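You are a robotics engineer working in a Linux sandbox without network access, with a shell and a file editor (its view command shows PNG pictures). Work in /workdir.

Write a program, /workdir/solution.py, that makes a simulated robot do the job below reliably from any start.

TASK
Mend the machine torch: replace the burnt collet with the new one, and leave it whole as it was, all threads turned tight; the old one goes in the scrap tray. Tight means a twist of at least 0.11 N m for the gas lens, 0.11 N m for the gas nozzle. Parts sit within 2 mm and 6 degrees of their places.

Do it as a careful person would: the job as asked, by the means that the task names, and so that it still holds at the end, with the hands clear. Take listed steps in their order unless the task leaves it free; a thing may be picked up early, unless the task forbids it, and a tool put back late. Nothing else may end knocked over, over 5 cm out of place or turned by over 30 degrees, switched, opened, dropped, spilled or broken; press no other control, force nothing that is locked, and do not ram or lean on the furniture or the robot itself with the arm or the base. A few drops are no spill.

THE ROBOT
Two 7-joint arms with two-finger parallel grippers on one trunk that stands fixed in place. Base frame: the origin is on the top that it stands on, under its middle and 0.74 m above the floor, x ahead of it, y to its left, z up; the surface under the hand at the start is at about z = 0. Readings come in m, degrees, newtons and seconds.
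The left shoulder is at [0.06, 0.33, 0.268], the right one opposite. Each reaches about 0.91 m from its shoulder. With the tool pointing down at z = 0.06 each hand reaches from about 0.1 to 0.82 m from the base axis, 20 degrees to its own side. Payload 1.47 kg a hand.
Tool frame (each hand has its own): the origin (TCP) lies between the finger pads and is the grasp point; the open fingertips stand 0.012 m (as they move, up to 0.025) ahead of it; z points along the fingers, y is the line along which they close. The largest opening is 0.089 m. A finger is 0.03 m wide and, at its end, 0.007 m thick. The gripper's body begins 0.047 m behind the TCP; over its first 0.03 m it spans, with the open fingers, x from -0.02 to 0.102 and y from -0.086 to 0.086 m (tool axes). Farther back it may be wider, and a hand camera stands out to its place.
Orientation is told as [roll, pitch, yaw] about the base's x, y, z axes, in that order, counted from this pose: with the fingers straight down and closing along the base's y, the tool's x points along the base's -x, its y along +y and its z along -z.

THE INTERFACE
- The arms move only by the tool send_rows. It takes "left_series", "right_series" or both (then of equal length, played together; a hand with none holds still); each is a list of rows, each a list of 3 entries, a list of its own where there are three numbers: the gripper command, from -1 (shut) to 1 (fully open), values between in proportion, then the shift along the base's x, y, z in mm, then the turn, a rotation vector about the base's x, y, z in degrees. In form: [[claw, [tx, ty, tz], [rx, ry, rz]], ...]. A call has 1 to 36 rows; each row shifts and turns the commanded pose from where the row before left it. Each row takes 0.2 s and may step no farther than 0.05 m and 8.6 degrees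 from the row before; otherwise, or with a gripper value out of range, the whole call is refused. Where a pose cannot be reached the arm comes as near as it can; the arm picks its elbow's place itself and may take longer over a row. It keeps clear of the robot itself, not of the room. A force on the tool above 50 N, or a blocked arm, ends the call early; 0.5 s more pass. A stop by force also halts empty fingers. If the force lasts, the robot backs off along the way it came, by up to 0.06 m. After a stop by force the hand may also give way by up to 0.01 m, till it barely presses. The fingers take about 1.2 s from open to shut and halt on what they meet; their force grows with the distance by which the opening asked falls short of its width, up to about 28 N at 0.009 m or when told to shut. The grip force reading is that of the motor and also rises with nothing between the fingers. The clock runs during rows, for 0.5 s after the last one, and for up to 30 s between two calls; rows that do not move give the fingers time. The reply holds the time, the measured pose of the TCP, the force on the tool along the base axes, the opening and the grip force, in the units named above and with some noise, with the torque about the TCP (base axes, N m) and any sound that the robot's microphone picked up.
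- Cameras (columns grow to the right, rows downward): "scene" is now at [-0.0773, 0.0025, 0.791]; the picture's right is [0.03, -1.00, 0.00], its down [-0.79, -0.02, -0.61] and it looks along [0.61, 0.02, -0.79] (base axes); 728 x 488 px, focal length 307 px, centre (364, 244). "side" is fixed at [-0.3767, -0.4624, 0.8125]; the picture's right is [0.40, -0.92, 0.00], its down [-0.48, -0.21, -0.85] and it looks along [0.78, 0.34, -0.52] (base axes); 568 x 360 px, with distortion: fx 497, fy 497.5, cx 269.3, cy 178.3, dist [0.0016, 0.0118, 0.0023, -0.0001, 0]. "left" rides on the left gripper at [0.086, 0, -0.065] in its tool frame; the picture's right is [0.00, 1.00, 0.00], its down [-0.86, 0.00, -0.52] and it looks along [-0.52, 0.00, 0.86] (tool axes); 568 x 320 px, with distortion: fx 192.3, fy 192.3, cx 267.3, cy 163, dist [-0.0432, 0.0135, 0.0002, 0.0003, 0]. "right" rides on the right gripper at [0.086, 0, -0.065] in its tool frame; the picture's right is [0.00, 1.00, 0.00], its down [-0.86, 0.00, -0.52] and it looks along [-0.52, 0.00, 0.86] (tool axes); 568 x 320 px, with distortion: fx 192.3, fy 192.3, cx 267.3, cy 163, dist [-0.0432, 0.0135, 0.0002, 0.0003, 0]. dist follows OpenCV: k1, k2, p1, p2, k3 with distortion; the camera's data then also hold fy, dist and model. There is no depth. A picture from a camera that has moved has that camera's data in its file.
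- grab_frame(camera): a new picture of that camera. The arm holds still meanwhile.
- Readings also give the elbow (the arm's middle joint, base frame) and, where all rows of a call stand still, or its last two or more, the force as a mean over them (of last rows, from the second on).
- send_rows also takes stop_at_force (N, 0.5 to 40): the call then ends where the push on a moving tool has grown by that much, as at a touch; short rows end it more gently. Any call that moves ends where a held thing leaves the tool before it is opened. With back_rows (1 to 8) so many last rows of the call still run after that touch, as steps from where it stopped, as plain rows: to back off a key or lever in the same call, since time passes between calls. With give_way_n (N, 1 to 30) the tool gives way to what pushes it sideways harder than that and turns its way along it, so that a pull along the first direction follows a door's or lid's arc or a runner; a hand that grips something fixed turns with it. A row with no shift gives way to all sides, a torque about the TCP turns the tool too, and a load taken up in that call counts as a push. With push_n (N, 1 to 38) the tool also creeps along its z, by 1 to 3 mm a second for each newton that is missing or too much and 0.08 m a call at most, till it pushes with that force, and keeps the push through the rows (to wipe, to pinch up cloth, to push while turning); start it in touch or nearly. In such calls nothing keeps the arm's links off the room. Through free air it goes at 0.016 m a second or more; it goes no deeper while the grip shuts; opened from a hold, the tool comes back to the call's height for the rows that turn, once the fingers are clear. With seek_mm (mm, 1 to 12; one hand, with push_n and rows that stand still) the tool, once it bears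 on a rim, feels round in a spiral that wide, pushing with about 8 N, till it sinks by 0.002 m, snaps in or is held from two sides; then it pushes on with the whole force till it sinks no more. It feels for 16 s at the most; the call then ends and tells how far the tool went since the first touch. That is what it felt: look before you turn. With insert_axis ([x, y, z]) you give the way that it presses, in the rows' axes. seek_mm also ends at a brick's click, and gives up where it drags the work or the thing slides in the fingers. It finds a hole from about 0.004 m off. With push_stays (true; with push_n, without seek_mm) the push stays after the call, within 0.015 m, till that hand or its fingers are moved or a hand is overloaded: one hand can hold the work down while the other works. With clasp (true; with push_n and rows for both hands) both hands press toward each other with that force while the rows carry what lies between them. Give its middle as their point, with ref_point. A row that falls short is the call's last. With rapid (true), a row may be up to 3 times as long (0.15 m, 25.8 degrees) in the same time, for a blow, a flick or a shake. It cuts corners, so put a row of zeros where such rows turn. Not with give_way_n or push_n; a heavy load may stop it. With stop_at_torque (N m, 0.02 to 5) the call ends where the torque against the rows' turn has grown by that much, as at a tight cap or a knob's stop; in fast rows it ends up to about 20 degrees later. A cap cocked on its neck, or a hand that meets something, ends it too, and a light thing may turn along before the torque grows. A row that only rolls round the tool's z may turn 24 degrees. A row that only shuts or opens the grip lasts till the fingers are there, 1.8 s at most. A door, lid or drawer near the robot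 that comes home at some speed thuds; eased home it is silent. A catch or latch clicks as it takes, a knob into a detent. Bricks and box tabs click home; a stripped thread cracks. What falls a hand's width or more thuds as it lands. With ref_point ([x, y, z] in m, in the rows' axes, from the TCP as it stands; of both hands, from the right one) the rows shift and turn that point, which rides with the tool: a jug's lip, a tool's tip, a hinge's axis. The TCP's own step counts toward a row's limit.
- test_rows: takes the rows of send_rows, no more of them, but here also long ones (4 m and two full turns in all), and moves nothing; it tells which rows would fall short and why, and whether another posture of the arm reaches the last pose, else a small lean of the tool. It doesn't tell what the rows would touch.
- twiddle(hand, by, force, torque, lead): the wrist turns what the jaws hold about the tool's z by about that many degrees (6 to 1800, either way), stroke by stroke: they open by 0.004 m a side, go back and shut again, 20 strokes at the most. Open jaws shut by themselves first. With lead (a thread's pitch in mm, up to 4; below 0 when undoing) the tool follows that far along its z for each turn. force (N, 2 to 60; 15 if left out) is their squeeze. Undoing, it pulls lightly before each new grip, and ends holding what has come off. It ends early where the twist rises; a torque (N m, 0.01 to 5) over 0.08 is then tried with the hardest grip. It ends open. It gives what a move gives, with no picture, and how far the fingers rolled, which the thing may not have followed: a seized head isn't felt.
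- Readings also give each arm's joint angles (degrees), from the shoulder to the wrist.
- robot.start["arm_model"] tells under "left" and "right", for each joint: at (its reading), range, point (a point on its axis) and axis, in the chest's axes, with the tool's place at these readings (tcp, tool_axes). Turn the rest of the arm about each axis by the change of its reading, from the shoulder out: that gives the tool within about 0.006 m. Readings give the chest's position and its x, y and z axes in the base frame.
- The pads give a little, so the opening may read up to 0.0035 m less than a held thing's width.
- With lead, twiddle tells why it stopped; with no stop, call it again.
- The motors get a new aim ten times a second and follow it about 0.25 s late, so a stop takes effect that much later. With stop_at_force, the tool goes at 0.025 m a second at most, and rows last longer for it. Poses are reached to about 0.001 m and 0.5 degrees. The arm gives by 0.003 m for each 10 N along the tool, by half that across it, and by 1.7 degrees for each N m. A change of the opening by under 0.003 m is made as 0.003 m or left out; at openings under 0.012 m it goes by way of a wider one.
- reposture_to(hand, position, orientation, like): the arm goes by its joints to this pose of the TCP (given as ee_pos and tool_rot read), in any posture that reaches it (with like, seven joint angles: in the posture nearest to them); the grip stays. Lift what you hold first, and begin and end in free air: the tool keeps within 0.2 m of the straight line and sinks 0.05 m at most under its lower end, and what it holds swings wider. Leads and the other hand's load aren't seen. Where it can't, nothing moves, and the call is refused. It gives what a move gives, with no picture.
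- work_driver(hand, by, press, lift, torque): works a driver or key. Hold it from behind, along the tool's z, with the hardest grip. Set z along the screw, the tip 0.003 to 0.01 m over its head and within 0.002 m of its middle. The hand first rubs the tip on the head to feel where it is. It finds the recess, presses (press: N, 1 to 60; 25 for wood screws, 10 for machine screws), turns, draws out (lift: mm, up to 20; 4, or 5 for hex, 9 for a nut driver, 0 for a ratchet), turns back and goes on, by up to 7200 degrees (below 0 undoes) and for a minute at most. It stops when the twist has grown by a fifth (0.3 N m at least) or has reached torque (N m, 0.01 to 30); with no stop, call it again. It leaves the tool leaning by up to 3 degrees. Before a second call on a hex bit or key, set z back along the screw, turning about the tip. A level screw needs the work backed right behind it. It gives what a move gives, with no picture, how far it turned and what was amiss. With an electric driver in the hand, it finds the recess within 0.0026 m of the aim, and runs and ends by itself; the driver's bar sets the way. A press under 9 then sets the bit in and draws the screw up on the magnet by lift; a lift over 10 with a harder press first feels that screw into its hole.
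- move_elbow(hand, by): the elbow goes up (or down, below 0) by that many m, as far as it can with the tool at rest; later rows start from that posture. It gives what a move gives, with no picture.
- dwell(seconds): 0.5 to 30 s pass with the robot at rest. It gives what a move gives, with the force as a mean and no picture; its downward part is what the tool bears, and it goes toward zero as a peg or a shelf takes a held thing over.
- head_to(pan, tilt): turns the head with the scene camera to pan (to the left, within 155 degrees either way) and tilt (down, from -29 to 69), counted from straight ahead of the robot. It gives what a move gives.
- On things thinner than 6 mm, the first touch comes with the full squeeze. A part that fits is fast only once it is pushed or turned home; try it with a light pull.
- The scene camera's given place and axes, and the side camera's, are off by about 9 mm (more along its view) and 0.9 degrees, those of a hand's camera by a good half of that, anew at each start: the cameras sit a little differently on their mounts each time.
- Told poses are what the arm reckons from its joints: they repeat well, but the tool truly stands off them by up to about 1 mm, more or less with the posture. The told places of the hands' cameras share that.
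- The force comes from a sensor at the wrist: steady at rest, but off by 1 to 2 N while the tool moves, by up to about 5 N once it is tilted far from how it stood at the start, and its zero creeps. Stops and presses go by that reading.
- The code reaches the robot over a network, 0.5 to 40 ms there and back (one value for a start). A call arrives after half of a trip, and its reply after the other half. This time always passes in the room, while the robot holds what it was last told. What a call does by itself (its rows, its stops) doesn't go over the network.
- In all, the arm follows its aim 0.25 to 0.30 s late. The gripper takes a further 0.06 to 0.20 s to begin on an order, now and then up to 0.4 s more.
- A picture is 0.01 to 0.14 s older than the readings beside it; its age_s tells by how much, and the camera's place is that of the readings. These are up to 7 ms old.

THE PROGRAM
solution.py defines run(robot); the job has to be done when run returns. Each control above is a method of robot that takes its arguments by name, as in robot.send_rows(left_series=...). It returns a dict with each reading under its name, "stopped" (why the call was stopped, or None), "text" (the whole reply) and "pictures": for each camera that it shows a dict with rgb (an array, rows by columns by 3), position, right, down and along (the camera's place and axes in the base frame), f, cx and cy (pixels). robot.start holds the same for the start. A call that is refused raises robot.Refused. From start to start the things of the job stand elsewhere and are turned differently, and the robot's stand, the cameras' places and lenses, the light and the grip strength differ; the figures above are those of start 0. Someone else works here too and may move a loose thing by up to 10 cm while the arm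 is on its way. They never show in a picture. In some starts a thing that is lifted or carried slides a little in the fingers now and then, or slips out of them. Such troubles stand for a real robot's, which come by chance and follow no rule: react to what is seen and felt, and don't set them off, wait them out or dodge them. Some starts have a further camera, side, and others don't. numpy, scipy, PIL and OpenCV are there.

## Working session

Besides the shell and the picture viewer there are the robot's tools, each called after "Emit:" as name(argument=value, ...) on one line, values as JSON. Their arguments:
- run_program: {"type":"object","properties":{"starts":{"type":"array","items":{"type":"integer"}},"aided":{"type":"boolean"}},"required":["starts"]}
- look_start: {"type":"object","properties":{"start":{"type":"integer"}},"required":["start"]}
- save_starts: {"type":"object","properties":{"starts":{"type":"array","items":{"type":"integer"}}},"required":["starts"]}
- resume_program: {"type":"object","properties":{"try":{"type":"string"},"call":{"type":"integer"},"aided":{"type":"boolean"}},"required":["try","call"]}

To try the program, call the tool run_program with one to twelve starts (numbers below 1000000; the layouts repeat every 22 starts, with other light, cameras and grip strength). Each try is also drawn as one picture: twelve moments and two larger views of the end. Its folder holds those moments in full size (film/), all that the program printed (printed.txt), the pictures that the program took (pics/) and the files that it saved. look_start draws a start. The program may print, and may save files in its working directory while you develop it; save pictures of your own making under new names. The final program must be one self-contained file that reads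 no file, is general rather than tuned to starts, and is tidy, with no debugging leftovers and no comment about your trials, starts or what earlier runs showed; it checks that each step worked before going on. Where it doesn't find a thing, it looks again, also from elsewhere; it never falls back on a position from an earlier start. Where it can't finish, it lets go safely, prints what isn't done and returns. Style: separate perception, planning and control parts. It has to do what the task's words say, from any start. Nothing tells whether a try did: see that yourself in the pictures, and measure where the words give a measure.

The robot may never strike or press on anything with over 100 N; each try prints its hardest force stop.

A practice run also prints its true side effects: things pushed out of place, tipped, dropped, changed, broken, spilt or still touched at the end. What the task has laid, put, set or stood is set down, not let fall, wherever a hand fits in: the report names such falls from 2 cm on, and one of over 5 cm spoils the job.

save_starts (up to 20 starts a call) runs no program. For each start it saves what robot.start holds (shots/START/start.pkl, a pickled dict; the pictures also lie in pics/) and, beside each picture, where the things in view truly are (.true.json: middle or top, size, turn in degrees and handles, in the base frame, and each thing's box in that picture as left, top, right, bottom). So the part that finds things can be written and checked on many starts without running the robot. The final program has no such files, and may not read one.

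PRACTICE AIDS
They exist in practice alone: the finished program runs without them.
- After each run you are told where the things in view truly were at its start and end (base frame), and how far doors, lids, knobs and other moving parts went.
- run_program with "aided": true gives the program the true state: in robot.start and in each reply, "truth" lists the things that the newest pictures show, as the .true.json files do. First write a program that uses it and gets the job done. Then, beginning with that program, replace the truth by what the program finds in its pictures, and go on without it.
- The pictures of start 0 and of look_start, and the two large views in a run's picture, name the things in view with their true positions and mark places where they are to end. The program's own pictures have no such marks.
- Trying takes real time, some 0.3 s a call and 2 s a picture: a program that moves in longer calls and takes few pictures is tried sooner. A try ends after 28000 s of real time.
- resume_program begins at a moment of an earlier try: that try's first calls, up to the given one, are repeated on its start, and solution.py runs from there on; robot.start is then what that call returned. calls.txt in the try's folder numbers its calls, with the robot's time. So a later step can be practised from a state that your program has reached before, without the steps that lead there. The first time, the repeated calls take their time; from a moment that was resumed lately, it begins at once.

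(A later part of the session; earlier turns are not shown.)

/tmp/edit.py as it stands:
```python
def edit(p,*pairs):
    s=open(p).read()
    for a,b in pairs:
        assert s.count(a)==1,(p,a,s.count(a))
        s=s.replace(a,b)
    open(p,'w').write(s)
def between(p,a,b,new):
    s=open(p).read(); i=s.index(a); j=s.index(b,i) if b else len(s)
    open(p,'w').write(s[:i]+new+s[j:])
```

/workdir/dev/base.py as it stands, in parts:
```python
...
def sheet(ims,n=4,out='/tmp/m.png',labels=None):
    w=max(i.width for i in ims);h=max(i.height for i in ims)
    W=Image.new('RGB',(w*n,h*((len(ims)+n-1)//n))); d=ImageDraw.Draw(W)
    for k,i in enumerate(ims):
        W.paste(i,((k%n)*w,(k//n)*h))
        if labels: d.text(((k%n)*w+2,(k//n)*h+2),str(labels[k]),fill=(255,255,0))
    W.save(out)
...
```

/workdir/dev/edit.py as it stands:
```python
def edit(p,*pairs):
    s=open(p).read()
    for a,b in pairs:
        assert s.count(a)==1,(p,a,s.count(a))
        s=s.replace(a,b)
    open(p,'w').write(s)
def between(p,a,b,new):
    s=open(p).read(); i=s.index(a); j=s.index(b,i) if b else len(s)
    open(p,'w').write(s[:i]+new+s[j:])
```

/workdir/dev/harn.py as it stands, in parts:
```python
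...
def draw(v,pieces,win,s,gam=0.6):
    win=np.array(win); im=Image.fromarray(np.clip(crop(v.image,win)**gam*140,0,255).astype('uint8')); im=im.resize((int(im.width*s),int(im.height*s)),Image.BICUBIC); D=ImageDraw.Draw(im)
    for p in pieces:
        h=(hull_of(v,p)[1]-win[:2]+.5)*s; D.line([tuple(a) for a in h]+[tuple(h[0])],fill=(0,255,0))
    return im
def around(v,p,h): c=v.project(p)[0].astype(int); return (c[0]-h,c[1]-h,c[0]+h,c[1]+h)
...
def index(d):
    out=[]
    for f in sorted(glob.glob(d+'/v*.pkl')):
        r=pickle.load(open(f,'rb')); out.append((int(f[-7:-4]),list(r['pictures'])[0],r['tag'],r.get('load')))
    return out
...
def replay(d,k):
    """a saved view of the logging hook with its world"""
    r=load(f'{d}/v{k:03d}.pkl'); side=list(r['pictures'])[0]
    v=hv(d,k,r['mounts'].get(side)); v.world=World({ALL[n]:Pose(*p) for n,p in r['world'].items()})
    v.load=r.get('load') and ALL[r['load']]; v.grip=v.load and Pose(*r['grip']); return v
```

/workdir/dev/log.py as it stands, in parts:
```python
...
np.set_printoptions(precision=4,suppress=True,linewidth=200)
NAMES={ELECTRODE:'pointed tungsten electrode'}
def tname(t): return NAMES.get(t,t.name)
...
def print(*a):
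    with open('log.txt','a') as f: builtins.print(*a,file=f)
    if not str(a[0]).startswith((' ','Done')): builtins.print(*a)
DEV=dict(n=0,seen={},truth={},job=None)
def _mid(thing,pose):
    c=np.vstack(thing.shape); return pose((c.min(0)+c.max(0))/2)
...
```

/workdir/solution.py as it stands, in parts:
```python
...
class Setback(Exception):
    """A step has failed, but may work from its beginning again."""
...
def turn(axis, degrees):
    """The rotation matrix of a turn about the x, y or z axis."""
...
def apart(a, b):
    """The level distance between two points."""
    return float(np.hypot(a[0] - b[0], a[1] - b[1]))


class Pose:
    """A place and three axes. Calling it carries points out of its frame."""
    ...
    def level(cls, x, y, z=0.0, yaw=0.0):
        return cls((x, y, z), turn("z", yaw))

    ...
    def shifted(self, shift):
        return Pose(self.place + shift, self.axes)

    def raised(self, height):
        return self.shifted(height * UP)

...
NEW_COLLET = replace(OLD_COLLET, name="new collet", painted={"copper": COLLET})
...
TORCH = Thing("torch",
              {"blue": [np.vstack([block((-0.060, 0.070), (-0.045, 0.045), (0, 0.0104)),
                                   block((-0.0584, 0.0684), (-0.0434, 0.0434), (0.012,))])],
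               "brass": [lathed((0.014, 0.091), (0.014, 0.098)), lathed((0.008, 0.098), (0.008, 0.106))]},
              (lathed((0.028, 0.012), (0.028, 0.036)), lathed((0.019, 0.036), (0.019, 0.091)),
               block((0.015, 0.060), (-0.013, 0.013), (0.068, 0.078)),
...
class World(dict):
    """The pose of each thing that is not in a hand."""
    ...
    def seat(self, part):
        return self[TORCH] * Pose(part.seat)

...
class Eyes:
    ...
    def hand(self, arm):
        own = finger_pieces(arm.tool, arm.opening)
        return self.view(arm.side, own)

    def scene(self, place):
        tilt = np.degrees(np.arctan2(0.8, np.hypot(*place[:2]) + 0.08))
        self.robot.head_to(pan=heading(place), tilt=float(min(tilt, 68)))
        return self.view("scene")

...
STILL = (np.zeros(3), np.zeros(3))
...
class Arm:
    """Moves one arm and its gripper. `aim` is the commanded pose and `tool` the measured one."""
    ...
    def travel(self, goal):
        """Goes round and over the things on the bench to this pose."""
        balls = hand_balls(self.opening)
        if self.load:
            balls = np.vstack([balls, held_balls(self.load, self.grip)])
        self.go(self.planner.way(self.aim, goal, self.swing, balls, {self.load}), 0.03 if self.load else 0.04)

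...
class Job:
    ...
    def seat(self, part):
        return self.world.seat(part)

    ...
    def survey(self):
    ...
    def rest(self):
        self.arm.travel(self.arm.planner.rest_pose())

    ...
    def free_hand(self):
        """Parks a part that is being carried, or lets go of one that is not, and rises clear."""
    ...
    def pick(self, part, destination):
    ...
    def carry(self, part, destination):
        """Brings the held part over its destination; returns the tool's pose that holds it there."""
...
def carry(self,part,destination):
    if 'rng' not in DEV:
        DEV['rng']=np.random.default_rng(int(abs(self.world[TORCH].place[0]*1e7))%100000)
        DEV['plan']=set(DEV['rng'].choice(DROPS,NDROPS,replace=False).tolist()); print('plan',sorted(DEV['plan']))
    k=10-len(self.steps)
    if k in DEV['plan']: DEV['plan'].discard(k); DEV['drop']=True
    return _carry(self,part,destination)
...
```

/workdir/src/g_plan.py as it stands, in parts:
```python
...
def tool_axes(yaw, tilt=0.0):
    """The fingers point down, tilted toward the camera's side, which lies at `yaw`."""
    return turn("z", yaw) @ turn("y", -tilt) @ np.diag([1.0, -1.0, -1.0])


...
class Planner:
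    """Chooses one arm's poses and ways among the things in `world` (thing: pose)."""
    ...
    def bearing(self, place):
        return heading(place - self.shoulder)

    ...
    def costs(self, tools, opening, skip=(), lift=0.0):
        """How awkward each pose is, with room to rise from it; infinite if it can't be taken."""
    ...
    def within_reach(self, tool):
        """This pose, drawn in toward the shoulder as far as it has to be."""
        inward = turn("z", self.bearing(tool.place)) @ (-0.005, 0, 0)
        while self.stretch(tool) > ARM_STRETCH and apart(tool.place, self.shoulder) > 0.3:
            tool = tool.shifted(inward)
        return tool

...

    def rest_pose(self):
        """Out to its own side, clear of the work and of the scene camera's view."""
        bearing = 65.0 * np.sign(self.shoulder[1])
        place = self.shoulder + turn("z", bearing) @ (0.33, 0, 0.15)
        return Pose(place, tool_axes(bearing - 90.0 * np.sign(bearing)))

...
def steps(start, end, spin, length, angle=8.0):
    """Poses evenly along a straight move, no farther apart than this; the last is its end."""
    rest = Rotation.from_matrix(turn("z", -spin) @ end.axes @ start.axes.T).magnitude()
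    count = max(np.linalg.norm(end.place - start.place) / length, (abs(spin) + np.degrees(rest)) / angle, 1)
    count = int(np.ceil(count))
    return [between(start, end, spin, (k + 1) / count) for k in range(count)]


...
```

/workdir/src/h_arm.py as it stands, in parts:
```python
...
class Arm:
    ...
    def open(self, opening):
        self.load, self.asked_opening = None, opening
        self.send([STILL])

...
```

```bash
cd /workdir; ls runs | tr '\n' ' '; echo; for f in runs/02[1-4]*/log.txt; do grep -H -n -B2 "left the fingers" $f | grep -v "^--" | cut -c1-330 | head -12; done | grep -v "^runs/024" | head -60
```

```text
003_start2 004_start0 005_start0 006_start0 007_start0 008_start0 009_start0 010_start0 011_start0 012_start0 013_start0 014_start0 015_start1 015_start5 016_start5 017_start5 018_start223 018_start225 018_start226 018_start229 018_start231 018_start233 018_start234 018_start235 018_start236 018_start237 018_start239 018_start240 019_start0 020_start300 020_start301 020_start302 020_start303 020_start304 020_start305 020_start306 020_start307 020_start308 020_start309 020_start310 020_start317 021_start1 022_start396 022_start398 022_start399 022_start400 022_start401 022_start402 022_start405 022_start410 022_start411 022_start412 022_start413 022_start415 023_start399 023_start401 023_start413 023_start415 024_start500 024_start501 024_start502 024_start503 024_start504 024_start505 024_start506 024_start507 024_start508 024_start509 
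runs/023_start401/log.txt-334-      r pick/move/follow 2 t 579.3 p [0.3462, -0.1001, 0.0678] e [0.1 0.2 0.3] r [-0.3, 0.0, -135.2] F [-0.8, -0.4, -0.5] Tz -0.01 w 0.0359 j [23, -2, 15, 149, 1, 32, -7] 
runs/023_start401/log.txt-335-      r carry/travel/follow 17 t 581.0 p [0.3458, -0.1009, 0.2173] e [0. 0. 0.] r [-0.2, 0.1, -135.3] F [-0.9, -0.1, 0.3] Tz -0.02 w 0.0033 j [24, -19, 13, 138, 5, 61, -10] heard: thud | stopped in row 7 (right hand): the held thing left the tool; the commanded pose is now the measured one
runs/023_start401/log.txt:336:Trying again, since the wire guide has left the fingers.
```

```bash
cd /workdir; for d in runs/024*; do [ -d $d ] && { echo == $d; grep -v "^   " $d/log.txt | cut -c1-200; }; done; cat dev/base.py
```

```text
== runs/024_start500
plan [4, 5, 8]
Done: take the wire guide off.
Done: unscrew the gas nozzle.
Done: unscrew the gas lens.
Done: pull the electrode out.
DROP burnt collet [ 0.6504 -0.0251  0.131 ]
Trying again, since the burnt collet has left the fingers.
Stopped, since no hand can take the burnt collet where it has to go. Not done: put the burnt collet in the scrap tray; fit the new collet; fit the electrode; screw the gas lens on; screw the gas nozzl
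== runs/024_start501
plan [0, 1, 2]
DROP wire guide [0.5699 0.237  0.1712]
Trying again, since the wire guide has left the fingers.
Done: take the wire guide off.
DROP gas nozzle [0.681  0.2647 0.1116]
Trying again, since the gas nozzle has left the fingers.
Done: unscrew the gas nozzle.
DROP gas lens [0.5407 0.094  0.1719]
Trying again, since the gas lens has left the fingers.
Stopped, since the gas lens is nowhere to be seen. Not done: unscrew the gas lens; pull the electrode out; put the burnt collet in the scrap tray; fit the new collet; fit the electrode; screw the gas 
== runs/024_start502
plan [0, 5, 8]
DROP wire guide [ 0.6386 -0.1442  0.1725]
Trying again, since the wire guide has left the fingers.
Done: take the wire guide off.
Done: unscrew the gas nozzle.
Done: unscrew the gas lens.
Done: pull the electrode out.
Done: put the burnt collet in the scrap tray.
DROP new collet [ 0.6013 -0.0243  0.1308]
Trying again, since the new collet has left the fingers.
Done: fit the new collet.
Done: fit the electrode.
Done: screw the gas lens on.
DROP gas nozzle [ 0.478  -0.1045  0.0926]
Trying again, since the gas nozzle has left the fingers.
Stopped, since no hand can take the gas nozzle where it has to go. Not done: screw the gas nozzle on; fit the wire guide.
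== runs/024_start503
plan [3, 8, 9]
Done: take the wire guide off.
Done: unscrew the gas nozzle.
Done: unscrew the gas lens.
DROP electrode [0.2296 0.0401 0.1424]
Trying again, since the electrode has left the fingers.
Stopped, since the electrode is nowhere to be seen. Not done: pull the electrode out; put the burnt collet in the scrap tray; fit the new collet; fit the electrode; screw the gas lens on; screw the ga
== runs/024_start504
plan [5, 6, 7]
Done: take the wire guide off.
Done: unscrew the gas nozzle.
Done: unscrew the gas lens.
Done: pull the electrode out.
Done: put the burnt collet in the scrap tray.
DROP new collet [0.5634 0.0251 0.1236]
Trying again, since the new collet has left the fingers.
Done: fit the new collet.
DROP electrode [ 0.5087 -0.0196  0.1455]
Trying again, since the electrode has left the fingers.
Stopped, since the electrode is nowhere to be seen. Not done: fit the electrode; screw the gas lens on; screw the gas nozzle on; fit the wire guide.
== runs/024_start505
plan [1, 2, 9]
Done: take the wire guide off.
DROP gas nozzle [0.5458 0.0846 0.1731]
Trying again, since the gas nozzle has left the fingers.
Done: unscrew the gas nozzle.
DROP gas lens [ 0.6203 -0.055   0.1767]
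Trying again, since the gas lens has left the fingers.
Done: unscrew the gas lens.
Done: pull the electrode out.
Done: put the burnt collet in the scrap tray.
Done: fit the new collet.
Done: fit the electrode.
Trying again, since the gas lens is not where it was.
Trying again, since the arm has fallen short.
Trying again, since the arm has fallen short.
Trying again, since the arm has fallen short.
Trying again, since the arm has fallen short.
Trying again, since the arm has fallen short.
Trying again, since the arm has fallen short.
Stopped, since the gas lens could not be moved. Not done: screw the gas lens on; screw the gas nozzle on; fit the wire guide.
While withdrawing: the arm has fallen short.
== runs/024_start506
plan [0, 1, 8]
DROP wire guide [ 0.6001 -0.1964  0.1116]
Trying again, since the wire guide has left the fingers.
Done: take the wire guide off.
DROP gas nozzle [ 0.5964 -0.0594  0.1776]
Trying again, since the gas nozzle has left the fingers.
Trying again, since a finger has met something by the gas nozzle.
Trying again, since a finger has met something by the gas nozzle.
Trying again, since a finger has met something by the gas nozzle.
Trying again, since the arm has fallen short.
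Trying again, since the arm has fallen short.
Trying again, since the arm has fallen short.
Stopped, since the gas nozzle could not be moved. Not done: unscrew the gas nozzle; unscrew the gas lens; pull the electrode out; put the burnt collet in the scrap tray; fit the new collet; fit the el
== runs/024_start507
plan [0, 3, 6]
DROP wire guide [ 0.6494 -0.1939  0.1124]
Trying again, since the wire guide has left the fingers.
Done: take the wire guide off.
Done: unscrew the gas nozzle.
Done: unscrew the gas lens.
DROP electrode [ 0.51   -0.0691  0.1422]
Trying again, since the electrode has left the fingers.
Done: pull the electrode out.
Done: put the burnt collet in the scrap tray.
Done: fit the new collet.
DROP electrode [ 0.5944 -0.0724  0.1461]
Trying again, since the electrode has left the fingers.
Stopped, since the electrode is nowhere to be seen. Not done: fit the electrode; screw the gas lens on; screw the gas nozzle on; fit the wire guide.
== runs/024_start508
plan [1, 8, 9]
Done: take the wire guide off.
DROP gas nozzle [ 0.3472 -0.2028  0.1728]
Trying again, since the gas nozzle has left the fingers.
Done: unscrew the gas nozzle.
Done: unscrew the gas lens.
Done: pull the electrode out.
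Done: put the burnt collet in the scrap tray.
Done: fit the new collet.
Done: fit the electrode.
Done: screw the gas lens on.
DROP gas nozzle [ 0.3314 -0.1879  0.1828]
Trying again, since the gas nozzle has left the fingers.
Stopped, since no hand can take the gas nozzle where it has to go. Not done: screw the gas nozzle on; fit the wire guide.
== runs/024_start509
plan [2, 7, 8]
Trying again, since the wire guide has left the fingers.
Stopped, since no hand can take the wire guide where it has to go. Not done: take the wire guide off; unscrew the gas nozzle; unscrew the gas lens; pull the electrode out; put the burnt collet in the 
import pickle,glob,json,os,time
_src=''.join(open(f).read() for f in sorted(glob.glob('/workdir/src/*.py')))
exec(compile(_src,'solution','exec'))
from PIL import Image,ImageDraw
np.set_printoptions(precision=4,suppress=True,linewidth=200)
def V(f,cal=None,own=()):
    r=pickle.load(open(f,'rb')); return View(list(r['pictures'].values())[0],cal,own)
def overlay(v,items,win=None,s=4,margin=15):
    if win is None: win=v.window([p for sh,po,_ in items for p in placed(sh,po)],margin)
    im=Image.fromarray(np.clip(crop(v.image,win)*120,0,255).astype('uint8')); im=im.resize((im.width*s,im.height*s),Image.BICUBIC); d=ImageDraw.Draw(im)
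    for sh,po,hid in items:
        pts,_=outline(v,sh,po,hid)
        if len(pts):
            for u,w in (v.project(po(pts))-win[:2]+0.5)*s: d.point([u,w],fill=(0,255,0)); d.point([u-1,w],fill=(0,255,0))
    return im
def sheet(ims,n=4,out='/tmp/m.png',labels=None):
    w=max(i.width for i in ims);h=max(i.height for i in ims)
    W=Image.new('RGB',(w*n,h*((len(ims)+n-1)//n))); d=ImageDraw.Draw(W)
    for k,i in enumerate(ims):
        W.paste(i,((k%n)*w,(k//n)*h))
        if labels: d.text(((k%n)*w+2,(k//n)*h+2),str(labels[k]),fill=(255,255,0))
    W.save(out)
def load(f):
    r=pickle.load(open(f,'rb'))
    for p in r['pictures'].values():
        if np.ndim(p['rgb'])<3: p['rgb']=cv2.imdecode(p['rgb'],1)
    r['pic']=list(r['pictures'].values())[0]; r['T']={t['name']:t for t in r.get('truth',[]) if 'centre' in t}
    return r
```

```bash
cd /workdir; grep -l "left the fingers" runs/02[0-3]*/printed.txt; for f in runs/02[0-2]*/printed.txt; do grep -H -B3 "left the fingers" $f | cut -c1-300 | head -8; done; grep -B4 -A1 "left the fingers" runs/024_start509/log.txt | cut -c1-300; ls runs/024_start509 | head -30
```

```text
runs/022_start399/printed.txt
runs/023_start401/printed.txt
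runs/022_start399/printed.txt-      r pick/unscrew/resists_pull 2 t 139.8 p [0.6505, -0.0254, 0.1313] e [ 0.2 -0.7 -0.2] r [0.0, -0.4, -42.2] F [1.5, -2.2, -0.6] Tz 0.01 w 0.0356 j [2, 51, 42, 67, -34, 72, -94] 
runs/022_start399/printed.txt-      r pick/unscrew/resists_pull 3 t 140.9 p [0.6497, -0.0247, 0.1347] e [-0.6 -0.   0.2] r [0.0, -0.2, -42.4] F [-0.3, -0.4, -0.8] Tz -0.02 w 0.0356 j [2, 51, 42, 67, -33, 73, -94] 
runs/022_start399/printed.txt-      r pick/feel/follow 14 t 143.6 p [0.6507, -0.0244, 0.19] e [0. 0. 0.] r [0.1, -0.3, -42.4] F [0.0, -0.2, 0.3] Tz 0.0 w 0.0 j [4, 49, 42, 60, -31, 80, -96] stopped in row 12 (right hand): the held thing left the tool; the commanded pose is now the measured one
runs/022_start399/printed.txt:Trying again, since the gas nozzle has left the fingers.
--
runs/022_start399/printed.txt-      r transfer/pick/shut_on 1 t 588.0 p [0.6454, -0.1456, 0.0348] e [-0.3  0.  -0.2] r [0.1, 10.0, -165.0] F [-0.4, -0.6, 0.1] Tz 0.0 w 0.036 j [7, 36, 10, 103, -12, 31, 11] 
runs/022_start399/printed.txt-      r pick/feel/follow 4 t 589.4 p [0.6455, -0.1458, 0.0501] e [-0.2 -0.2  0.1] r [0.1, 9.9, -165.0] F [-0.5, -0.4, -0.9] Tz 0.0 w 0.036 j [7, 34, 11, 103, -12, 33, 10] 
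runs/022_start399/printed.txt-      r carry/travel/follow 15 t 590.9 p [0.6448, -0.1453, 0.1915] e [0. 0. 0.] r [0.1, 9.9, -165.0] F [-0.4, -0.2, -0.4] Tz 0.0 w 0.0 j [6, 22, 13, 96, -7, 51, 7] stopped in row 5 (right hand): the held thing left the tool; the commanded pose is now the measured one
      l feel/follow/send2 6 t 71.0 p [0.6925, -0.0243, 0.1439] e [-0.4  0.1 -0.2] r [0.1, 10.1, -179.9] F [-0.3, -0.4, -0.6] Tz 0.01 w 0.036 j [43, 54, -24, 56, 16, 64, 23] 
      l go/follow/send2 2 t 72.0 p [0.6928, -0.0243, 0.1622] e [-0.1  0.1  0.1] r [0.1, 10.2, -179.9] F [-0.1, 0.1, 0.0] Tz -0.01 w 0.036 j [43, 53, -24, 53, 16, 66, 24] 
plan [2, 7, 8]
      l go/follow/send2 19 t 76.1 p [0.528, -0.1085, 0.1173] e [0. 0. 0.] r [-0.2, 10.0, -119.9] F [-0.2, 0.0, 0.4] Tz 0.0 w 0.0164 j [69, 47, -35, 73, 17, 67, 96] heard: thud | stopped in row 19 (left hand): the held thing left the tool; the commanded pose is now the measured one
Trying again, since the wire guide has left the fingers.
      l free_hand/open/send2 1 t 77.5 p [0.528, -0.1086, 0.1173] e [ 0.  -0.1  0. ] r [-0.2, 9.9, -119.9] F [-0.2, -0.3, 0.4] Tz 0.0 w 0.0321 j [69, 47, -35, 73, 17, 67, 96] 
calls.txt
film
film.png
log.txt
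pics
printed.txt
solution.py
v001.pkl
v002.pkl
v003.pkl
v004.pkl
v005.pkl
v006.pkl
v007.pkl
v008.pkl
v009.pkl
v010.pkl
```

```bash
cd /workdir; cat > /tmp/s1.py <<'E'
exec(open('/workdir/dev/harn.py').read())
ims=[];lab=[]
for st,name in ((500,'burnt collet'),(502,'gas nozzle'),(509,'wire guide'),(501,'gas lens'),(503,'pointed tungsten electrode'),(504,'pointed tungsten electrode'),(507,'pointed tungsten electrode'),(506,'gas nozzle')):
    d=f'runs/024_start{st}'; idx=[i for i in index(d) if i[2] in('search',) and i[1]!='scene']
    for k,side,tag,ld in idx[-3:]:
        v=replay(d,k); t=v.r['T'].get(name)
        if t is None: ims.append(Image.new('RGB',(300,300))); lab.append('none'); continue
        ims.append(draw(v,[],around(v,t['centre'],37),4)); lab.append(f"{st} v{k} {np.round(t['centre'],3)} {t['tilt']}")
    while len(ims)%3: ims.append(Image.new('RGB',(300,300))); lab.append('')
sheet(ims,6,labels=lab)
E
python3 /tmp/s1.py
```

```text
(no output)
```

View /tmp/m.png

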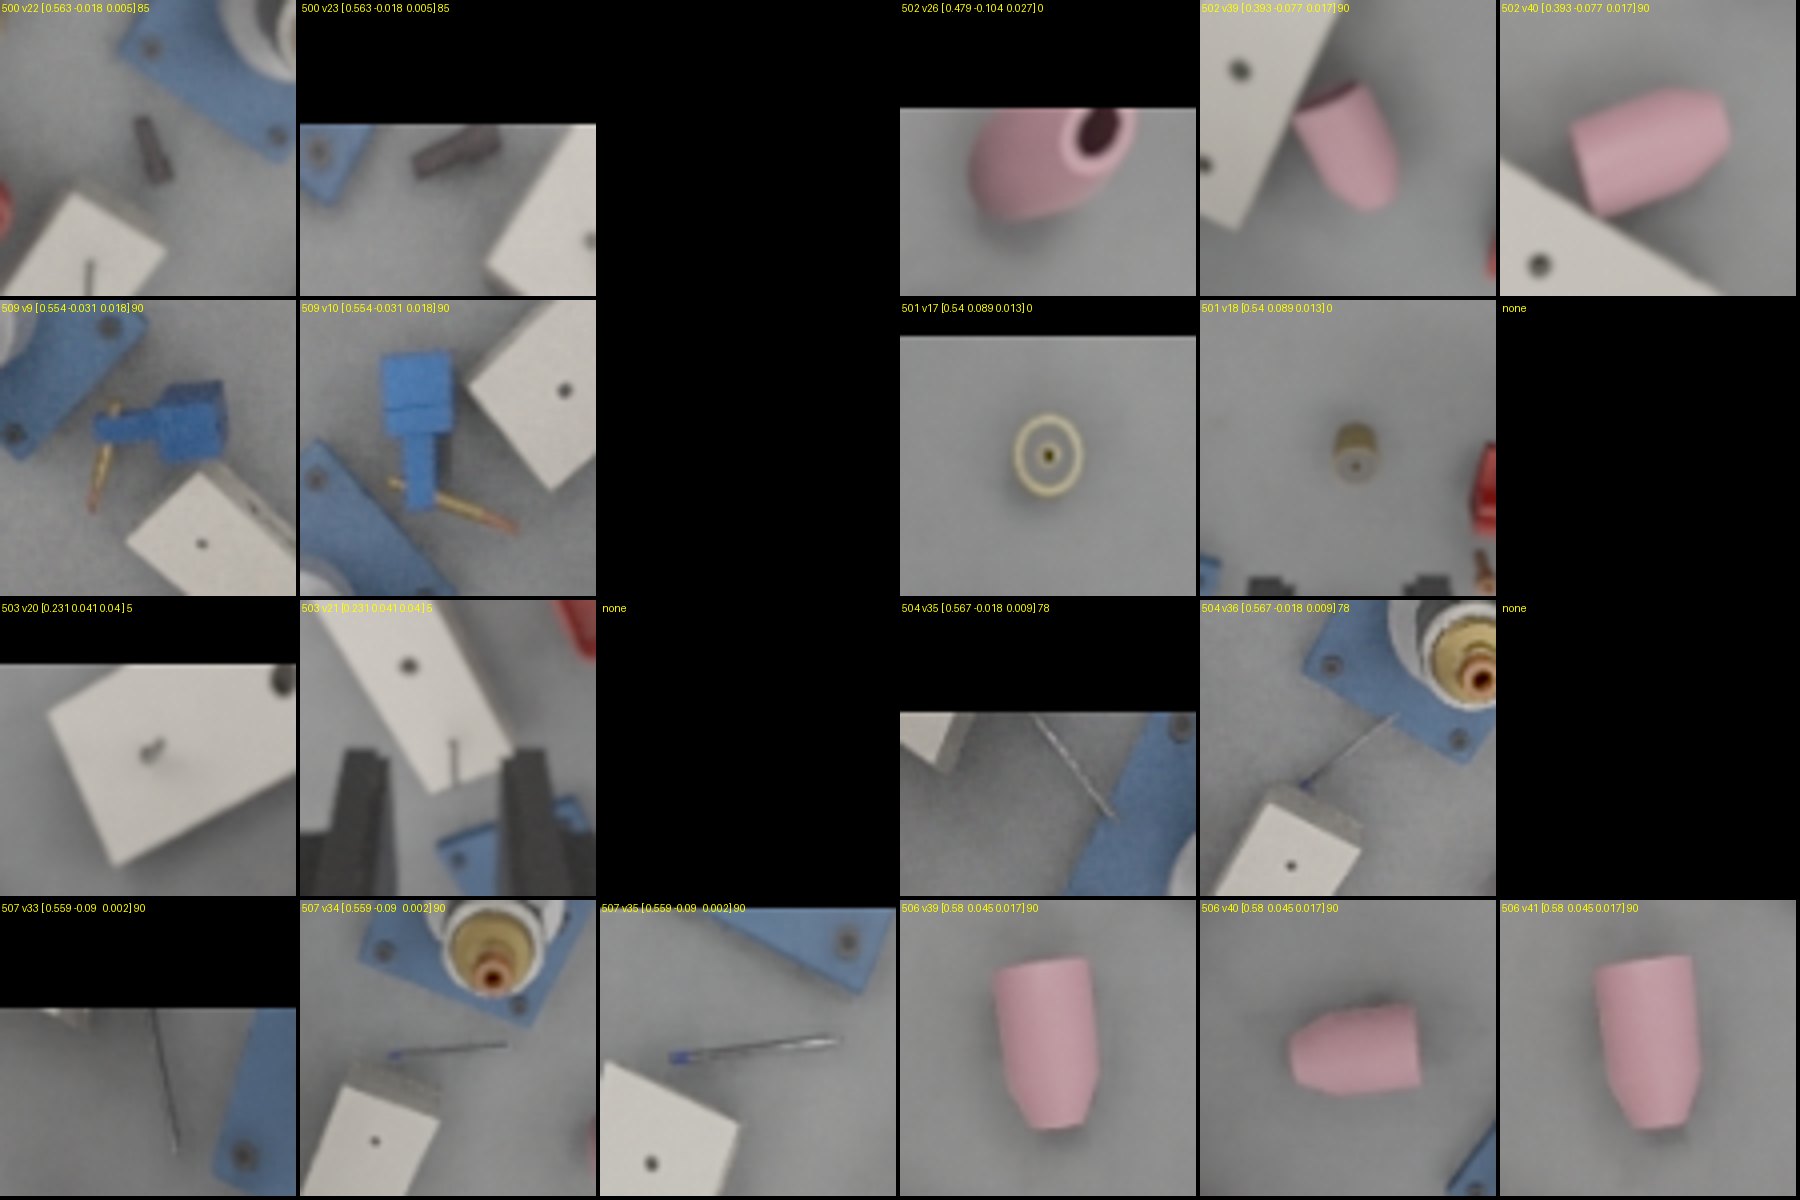

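```bash
cd /workdir; cp -r src dev/src_v3; python3 - <<'E'
exec(open('dev/edit.py').read())
edit('src/g_plan.py',('''    def rest_pose(self):''','''    def viewpoints(self, spot, height):
        """Poses, no lower than this, from which the hand's camera looks at a spot from three sides."""
        poses = []
        for swing in (-95, 0, 95):
            axes = tool_axes(self.bearing(spot) + swing)
            tools = [self.within_reach(Pose((*spot[:2], z) + axes[:, 0] * (0.6 * z - 0.047), axes))
                     for z in np.arange(height, 0.34, 0.03)]
            poses += [tool for tool, cost in zip(tools, self.costs(tools, 0.05)) if cost < 6][:1]
        return poses

    def rest_pose(self):'''))
E
cat > dev/zoo.py <<'E'


# ---- development only: let every part fall, and take views of it
def zoo_pose(part,t):
    p=Pose((0,0,0),turn('z',t['yaw'])@turn('y',t['tilt'])); return p.shifted(np.array(t['centre'])-_mid(part,p))
def wide(self,spot):
    for tool in self.arm.planner.viewpoints(spot,0.24): self.arm.travel(tool); self.eyes.hand(self.arm)
def close(self,spot):
    for tool in self.arm.planner.viewpoints(spot,0.125): self.arm.travel(tool); self.eyes.hand(self.arm)
def mend(self):
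    self.survey(); rng=np.random.default_rng(int(abs(self.world[TORCH].place[0]*1e7))%100000)
    for part,dest,_ in self.steps[:6]:
      for again in range(2):
        try:
            self.pick(part,dest); arm=self.arm
            DEV['drop']=rng.uniform(-0.2 if not again else 0.4,0.95); DEV['rng']=rng
            self.carry(part,dest)
        except (Setback,Trouble) as s:
            print('zoo:',s)
            if 'left the' not in str(s): self.free_hand(); break
        arm=self.arm; near=arm.tool.place; self.free_hand(); arm.open(0.05); DEV['truth'].pop(tname(part),None)
        print('CASE',part.name,DEV['n']+1,list(near))
        try:
            wide(self,near)
            if tname(part) not in DEV['truth']: self.rest(); self.eyes.scene(near)
            t=DEV['truth'].get(tname(part)); print('TRUE',t)
            if t is None: break
            self.world[part]=zoo_pose(part,t)
            close(self,np.array(t['centre'])+rng.normal(0,0.006,3))
        except (Setback,Trouble) as s: print('zoo:',s)
        t=DEV['truth'].get(tname(part))
        if apart(t['centre'],self.world.seat(part).place)<0.02 and t['centre'][2]>0.08 and t['tilt']<10 and part is not NEW_COLLET:
            self.world[part]=self.world.seat(part).raised(part.thread); continue
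        break
Job.mend=mend
_send2=Arm.send
def send2(self,moves,**o):
    if 'drop' in DEV:
        k=int(len(moves)*DEV.pop('drop')); part=self.load
        if k>0: _send2(self,moves[:k])
        self.load=None; self.asked_opening=self.opening+0.012
        print('DROP',part.name,(self.tool*self.grip).place)
        _send2(self,((moves[k:] if k>0 else [])+[STILL]*3)[:3]); self.asked_opening=0.0; _send2(self,[STILL])
        raise Setback(f"the {part.name} has left the fingers")
    return _send2(self,moves,**o)
Arm.send=send2
E
dev/build.sh dev/log.py dev/zoo.py; python3 -c "
exec(open('solution.py').read())
pl=Planner('right',{'left':np.array([.06,.33,.268]),'right':np.array([.06,-.33,.268])},World({TORCH:Pose.level(.62,-.05)}))
for t in pl.viewpoints(np.array([.55,-.05,0]),.125): builtins.print(t.place,t.yaw)
"
```

```text
[ 0.5617 -0.0754  0.125 ] -65.25511870305778
[ 0.5743 -0.0361  0.125 ] 29.74488129694222
[ 0.534 -0.027  0.125] 124.74488129694222
```

Emit:
run_program(starts=[520,521,522,523,524,525,526,527,528,529,530,533], aided=true)

```text
start 520: the program ran to its end; ended at 578 s after 285 calls; force stops 0; side effects: wj guide was dropped, not set down; wj lens was dropped, not set down; wj nozzle was dropped, not set down; picture: runs/025_start520/film.png
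truly, at the start (base frame, m): insulator ring middle [0.225, -0.1, 0.088], turned -90.0 degrees; new collet middle [0.327, -0.181, 0.016], turned 80.0 degrees; wire guide middle [0.225, -0.134, 0.12], turned -90.0 degrees; gas lens middle [0.225, -0.1, 0.112], turned -90.0 degrees; gas nozzle middle [0.225, -0.1, 0.118], turned -90.0 degrees; scrap top [0.35, 0.11, 0.004], turned -90.0 degrees; leaflet middle [0.553, -0.033, 0.133], turned -81.0 degrees; scrap tray middle [0.35, 0.11, 0.013], turned -90.0 degrees; spares holder middle [0.23, 0.09, 0.015], turned -90.0 degrees
truly, at the end (base frame, m): insulator ring middle [0.225, -0.1, 0.088], turned -90.0 degrees; new collet middle [0.331, -0.205, 0.005], turned 110.0 degrees; pointed tungsten electrode middle [0.171, 0.044, 0.002], turned 91.0 degrees; wire guide middle [0.335, -0.099, 0.035], turned -137.0 degrees; gas lens middle [0.229, -0.149, 0.025], turned -134.0 degrees; gas nozzle middle [0.309, -0.027, 0.017], turned 19.0 degrees; burnt collet middle [0.339, -0.003, 0.005], turned 1.0 degrees; scrap top [0.35, 0.11, 0.004], turned -90.0 degrees
DROP wire guide [ 0.3258 -0.1086  0.1714]
zoo: the wire guide has left the fingers
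CASE wire guide 9 [np.float64(0.3457), np.float64(-0.1011), np.float64(0.1764)]
TRUE {'name': 'wire guide', 'centre': [0.335, -0.099, 0.035], 'size': [0.053, 0.036, 0.07], 'yaw': -137.0, 'tilt': 0, 'foot_top_z': [0.0, 0.07]}
DROP gas nozzle [ 0.3154 -0.0496  0.1739]
zoo: the gas nozzle has left the fingers
CASE gas nozzle 16 [np.float64(0.3455), np.float64(-0.0328), np.float64(0.2073)]
TRUE {'name': 'gas nozzle', 'centre': [0.314, -0.026, 0.018], 'size': [0.036, 0.036, 0.054], 'yaw': 19.0, 'tilt': 90, 'foot_top_z': [-0.006, 0.043]}
zoo: the gas lens has left the fingers
CASE gas lens 23 [np.float64(0.2248), np.float64(-0.0998), np.float64(0.1731)]
TRUE {'name': 'gas lens', 'centre': [0.225, -0.1, 0.117], 'size': [0.022, 0.022, 0.026], 'yaw': 0.0, 'tilt': 0, 'foot_top_z': [0.104, 0.13]}
DROP gas lens [ 0.3088 -0.1725  0.174 ]
zoo: the gas lens has left the fingers
CASE gas lens 30 [np.float64(0.3252), np.float64(-0.1876), np.float64(0.2041)]
TRUE {'name': 'gas lens', 'centre': [0.229, -0.149, 0.025], 'size': [0.022, 0.022, 0.026], 'yaw': -134.0, 'tilt': 0, 'foot_top_z': [0.012, 0.038]}
DROP electrode [0.2319 0.0408 0.1419]
zoo: the electrode has left the fingers
CASE electrode 37 [np.float64(0.2323), np.float64(0.0403), np.float64(0.1465)]
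TRUE {'name': 'pointed tungsten electrode', 'centre': [0.171, 0.044, 0.002], 'size': [0.004, 0.004, 0.067], 'yaw': 91.0, 'tilt': 90, 'foot_top_z': [-0.001, 0.005]}
DROP burnt collet [ 0.2243 -0.1002  0.1312]
zoo: the burnt collet has left the fingers
CASE burnt collet 44 [np.float64(0.2244), np.float64(-0.1), np.float64(0.1782)]
TRUE {'name': 'burnt collet', 'centre': [0.225, -0.1, 0.102], 'size': [0.013, 0.013, 0.031], 'yaw': -108.0, 'tilt': 0, 'foot_top_z': [0.086, 0.117]}
DROP burnt collet [ 0.2817 -0.0072  0.1226]
zoo: the burnt collet has left the fingers
CASE burnt collet 51 [np.float64(0.3245), np.float64(0.0624), np.float64(0.1626)]
TRUE {'name': 'burnt collet', 'centre': [0.339, -0.003, 0.005], 'size': [0.013, 0.013, 0.031], 'yaw': 1.0, 'tilt': 85, 'foot_top_z': [-0.004, 0.015]}
zoo: the new collet is not where it was

start 521: the program ran to its end; ended at 555 s after 269 calls; force stops 0; side effects: wj lens was dropped, not set down; wj guide was dropped, not set down; wj nozzle was dropped, not set down; picture: runs/025_start521/film.png
truly, at the start (base frame, m): insulator ring middle [0.6, 0.075, 0.088], turned 180.0 degrees; new collet middle [0.678, -0.006, 0.016], turned 92.0 degrees; wire guide middle [0.566, 0.075, 0.12], turned 180.0 degrees; gas nozzle middle [0.6, 0.075, 0.118], turned 180.0 degrees; scrap top [0.788, -0.028, 0.004], turned -170.0 degrees; leaflet middle [0.678, -0.243, 0.133], turned -174.0 degrees
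truly, at the end (base frame, m): insulator ring middle [0.6, 0.075, 0.088], turned 180.0 degrees; new collet middle [0.661, 0.002, 0.016], turned 58.0 degrees; pointed tungsten electrode middle [0.692, 0.103, 0.002], turned -148.0 degrees; wire guide middle [0.697, 0.035, 0.027], turned -167.0 degrees; gas lens middle [0.53, 0.401, 0.013], turned -89.0 degrees; gas nozzle middle [0.76, 0.255, 0.018], turned -58.0 degrees; burnt collet middle [0.785, -0.048, 0.009], turned 174.0 degrees; scrap top [0.788, -0.028, 0.004], turned -170.0 degrees
DROP wire guide [0.5705 0.1226 0.1724]
zoo: the wire guide has left the fingers
CASE wire guide 9 [np.float64(0.5998), np.float64(0.1946), np.float64(0.2055)]
TRUE {'name': 'wire guide', 'centre': [0.697, 0.035, 0.027], 'size': [0.053, 0.036, 0.07], 'yaw': -167.0, 'tilt': 101, 'foot_top_z': [-0.009, 0.064]}
DROP gas nozzle [0.599  0.1484 0.1741]
zoo: the gas nozzle has left the fingers
CASE gas nozzle 16 [np.float64(0.5992), np.float64(0.176), np.float64(0.2083)]
TRUE {'name': 'gas nozzle', 'centre': [0.76, 0.255, 0.018], 'size': [0.036, 0.036, 0.054], 'yaw': -58.0, 'tilt': 90, 'foot_top_z': [-0.007, 0.043]}
DROP gas lens [0.5996 0.1062 0.177 ]
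zoo: the gas lens has left the fingers
CASE gas lens 23 [np.float64(0.6), np.float64(0.1308), np.float64(0.2056)]
TRUE {'name': 'gas lens', 'centre': [0.53, 0.401, 0.013], 'size': [0.022, 0.022, 0.026], 'yaw': -89.0, 'tilt': 0, 'foot_top_z': [0.0, 0.026]}
DROP electrode [0.6556 0.0725 0.1407]
zoo: the electrode has left the fingers
CASE electrode 30 [np.float64(0.7355), np.float64(0.0719), np.float64(0.2063)]
TRUE {'name': 'pointed tungsten electrode', 'centre': [0.692, 0.103, 0.002], 'size': [0.004, 0.004, 0.067], 'yaw': -148.0, 'tilt': 90, 'foot_top_z': [-0.001, 0.005]}
DROP burnt collet [0.6001 0.0746 0.1309]
zoo: the burnt collet has left the fingers
CASE burnt collet 42 [np.float64(0.5922), np.float64(0.07), np.float64(0.1771)]
TRUE {'name': 'burnt collet', 'centre': [0.6, 0.075, 0.102], 'size': [0.013, 0.013, 0.031], 'yaw': -166.0, 'tilt': 0, 'foot_top_z': [0.086, 0.117]}
DROP burnt collet [ 0.7875 -0.0297  0.0818]
zoo: the burnt collet has left the fingers
CASE burnt collet 49 [np.float64(0.7784), np.float64(-0.0304), np.float64(0.1281)]
TRUE {'name': 'burnt collet', 'centre': [0.785, -0.048, 0.009], 'size': [0.013, 0.013, 0.031], 'yaw': 174.0, 'tilt': 85, 'foot_top_z': [0.0, 0.019]}
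DROP new collet [0.6638 0.0009 0.1233]
zoo: the new collet has left the fingers
CASE new collet 56 [np.float64(0.6426), np.float64(0.0257), np.float64(0.172)]
TRUE {'name': 'new collet', 'centre': [0.661, 0.002, 0.016], 'size': [0.013, 0.013, 0.031], 'yaw': 58.0, 'tilt': 0, 'foot_top_z': [0.0, 0.031]}

start 522: the program ran to its end; ended at 590 s after 294 calls; force stops 0; side effects: wj collet old was dropped, not set down; wj lens was dropped, not set down; wj guide was dropped, not set down; wj nozzle was dropped, not set down; picture: runs/025_start522/film.png
truly, at the start (base frame, m): insulator ring middle [0.65, -0.025, 0.088], turned 0.0 degrees; new collet middle [0.78, 0.123, 0.016], turned 26.0 degrees; wire guide middle [0.684, -0.025, 0.12], turned 0.0 degrees; gas nozzle middle [0.65, -0.025, 0.118], turned 0.0 degrees; scrap top [0.459, 0.073, 0.004], turned 171.0 degrees; slotted block middle [0.45, -0.175, 0.014], turned 9.0 degrees; spares holder middle [0.46, -0.02, 0.015], turned 0.0 degrees; scrap tray middle [0.459, 0.073, 0.013], turned 171.0 degrees; leaflet middle [0.693, 0.283, 0.133], turned 9.0 degrees
truly, at the end (base frame, m): insulator ring middle [0.65, -0.025, 0.088], turned 0.0 degrees; new collet middle [0.799, 0.185, 0.005], turned -9.0 degrees; wire guide middle [0.74, -0.154, 0.012], turned -173.0 degrees; gas lens middle [0.652, -0.137, 0.011], turned 24.0 degrees; gas nozzle middle [0.636, -0.25, 0.018], turned 0.0 degrees; burnt collet middle [0.464, 0.079, 0.02], turned 97.0 degrees; scrap top [0.459, 0.073, 0.004], turned 171.0 degrees
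ROP wire guide [ 0.6971 -0.0247  0.1265]
zoo: the wire guide has left the fingers
CASE wire guide 9 [np.float64(0.6932), np.float64(-0.0246), np.float64(0.1616)]
TRUE {'name': 'wire guide', 'centre': [0.684, -0.024, 0.12], 'size': [0.053, 0.036, 0.07], 'yaw': -2.0, 'tilt': 0, 'foot_top_z': [0.085, 0.155]}
DROP wire guide [ 0.6466 -0.1429  0.1423]
zoo: the wire guide has left the fingers
CASE wire guide 16 [np.float64(0.6429), np.float64(-0.1444), np.float64(0.1164)]
TRUE {'name': 'wire guide', 'centre': [0.74, -0.154, 0.012], 'size': [0.053, 0.036, 0.07], 'yaw': -173.0, 'tilt': 67, 'foot_top_z': [-0.026, 0.05]}
DROP gas nozzle [ 0.6394 -0.0854  0.1753]
zoo: the gas nozzle has left the fingers
CASE gas nozzle 23 [np.float64(0.6341), np.float64(-0.1076), np.float64(0.2091)]
TRUE {'name': 'gas nozzle', 'centre': [0.636, -0.25, 0.018], 'size': [0.036, 0.036, 0.054], 'yaw': 0.0, 'tilt': 90, 'foot_top_z': [-0.006, 0.043]}
DROP gas lens [ 0.6361 -0.1019  0.1743]
zoo: the gas lens has left the fingers
CASE gas lens 30 [np.float64(0.6311), np.float64(-0.1275), np.float64(0.2035)]
TRUE {'name': 'gas lens', 'centre': [0.652, -0.137, 0.011], 'size': [0.022, 0.022, 0.026], 'yaw': 24.0, 'tilt': 90, 'foot_top_z': [-0.002, 0.025]}
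DROP electrode [ 0.6506 -0.0249  0.1415]
zoo: the electrode has left the fingers
CASE electrode 37 [np.float64(0.5949), np.float64(-0.0215), np.float64(0.2062)]
TRUE {'name': 'pointed tungsten electrode', 'centre': [0.65, -0.025, 0.118], 'size': [0.004, 0.004, 0.067], 'yaw': 5.0, 'tilt': 0, 'foot_top_z': [0.085, 0.152]}
DROP electrode [ 0.511  -0.0167  0.1419]
zoo: the electrode has left the fingers
CASE electrode 44 [np.float64(0.5108), np.float64(-0.0163), np.float64(0.1462)]
TRUE {'name': 'pointed tungsten electrode', 'centre': [0.523, -0.084, 0.002], 'size': [0.004, 0.004, 0.067], 'yaw': 54.0, 'tilt': 90, 'foot_top_z': [0.0, 0.004]}
DROP burnt collet [0.4617 0.0779 0.1127]
zoo: the burnt collet has left the fingers
CASE burnt collet 51 [np.float64(0.462), np.float64(0.0784), np.float64(0.1286)]
TRUE {'name': 'burnt collet', 'centre': [0.464, 0.079, 0.02], 'size': [0.013, 0.013, 0.031], 'yaw': 97.0, 'tilt': 0, 'foot_top_z': [0.004, 0.035]}
DROP new collet [0.7784 0.1216 0.1226]
zoo: the new collet has left the fingers
CASE new collet 63 [np.float64(0.7331), np.float64(0.0818), np.float64(0.1723)]
TRUE {'name': 'new collet', 'centre': [0.799, 0.185, 0.005], 'size': [0.013, 0.013, 0.031], 'yaw': -9.0, 'tilt': 85, 'foot_top_z': [-0.004, 0.015]}

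start 523: the program ran to its end; ended at 597 s after 299 calls; force stops 0; side effects: none; picture: runs/025_start523/film.png
truly, at the start (base frame, m): insulator ring middle [0.513, 0.265, 0.088], turned 45.0 degrees; new collet middle [0.441, 0.057, 0.016], turned 124.0 degrees; wire guide middle [0.537, 0.289, 0.12], turned 45.0 degrees; gas nozzle middle [0.513, 0.265, 0.118], turned 45.0 degrees; scrap top [0.298, 0.193, 0.004], turned 33.0 degrees; leaflet middle [0.463, 0.548, 0.133], turned 35.0 degrees; slotted block middle [0.477, 0.017, 0.014], turned 54.0 degrees; spares holder middle [0.375, 0.134, 0.015], turned 45.0 degrees; scrap tray middle [0.298, 0.193, 0.013], turned 33.0 degrees
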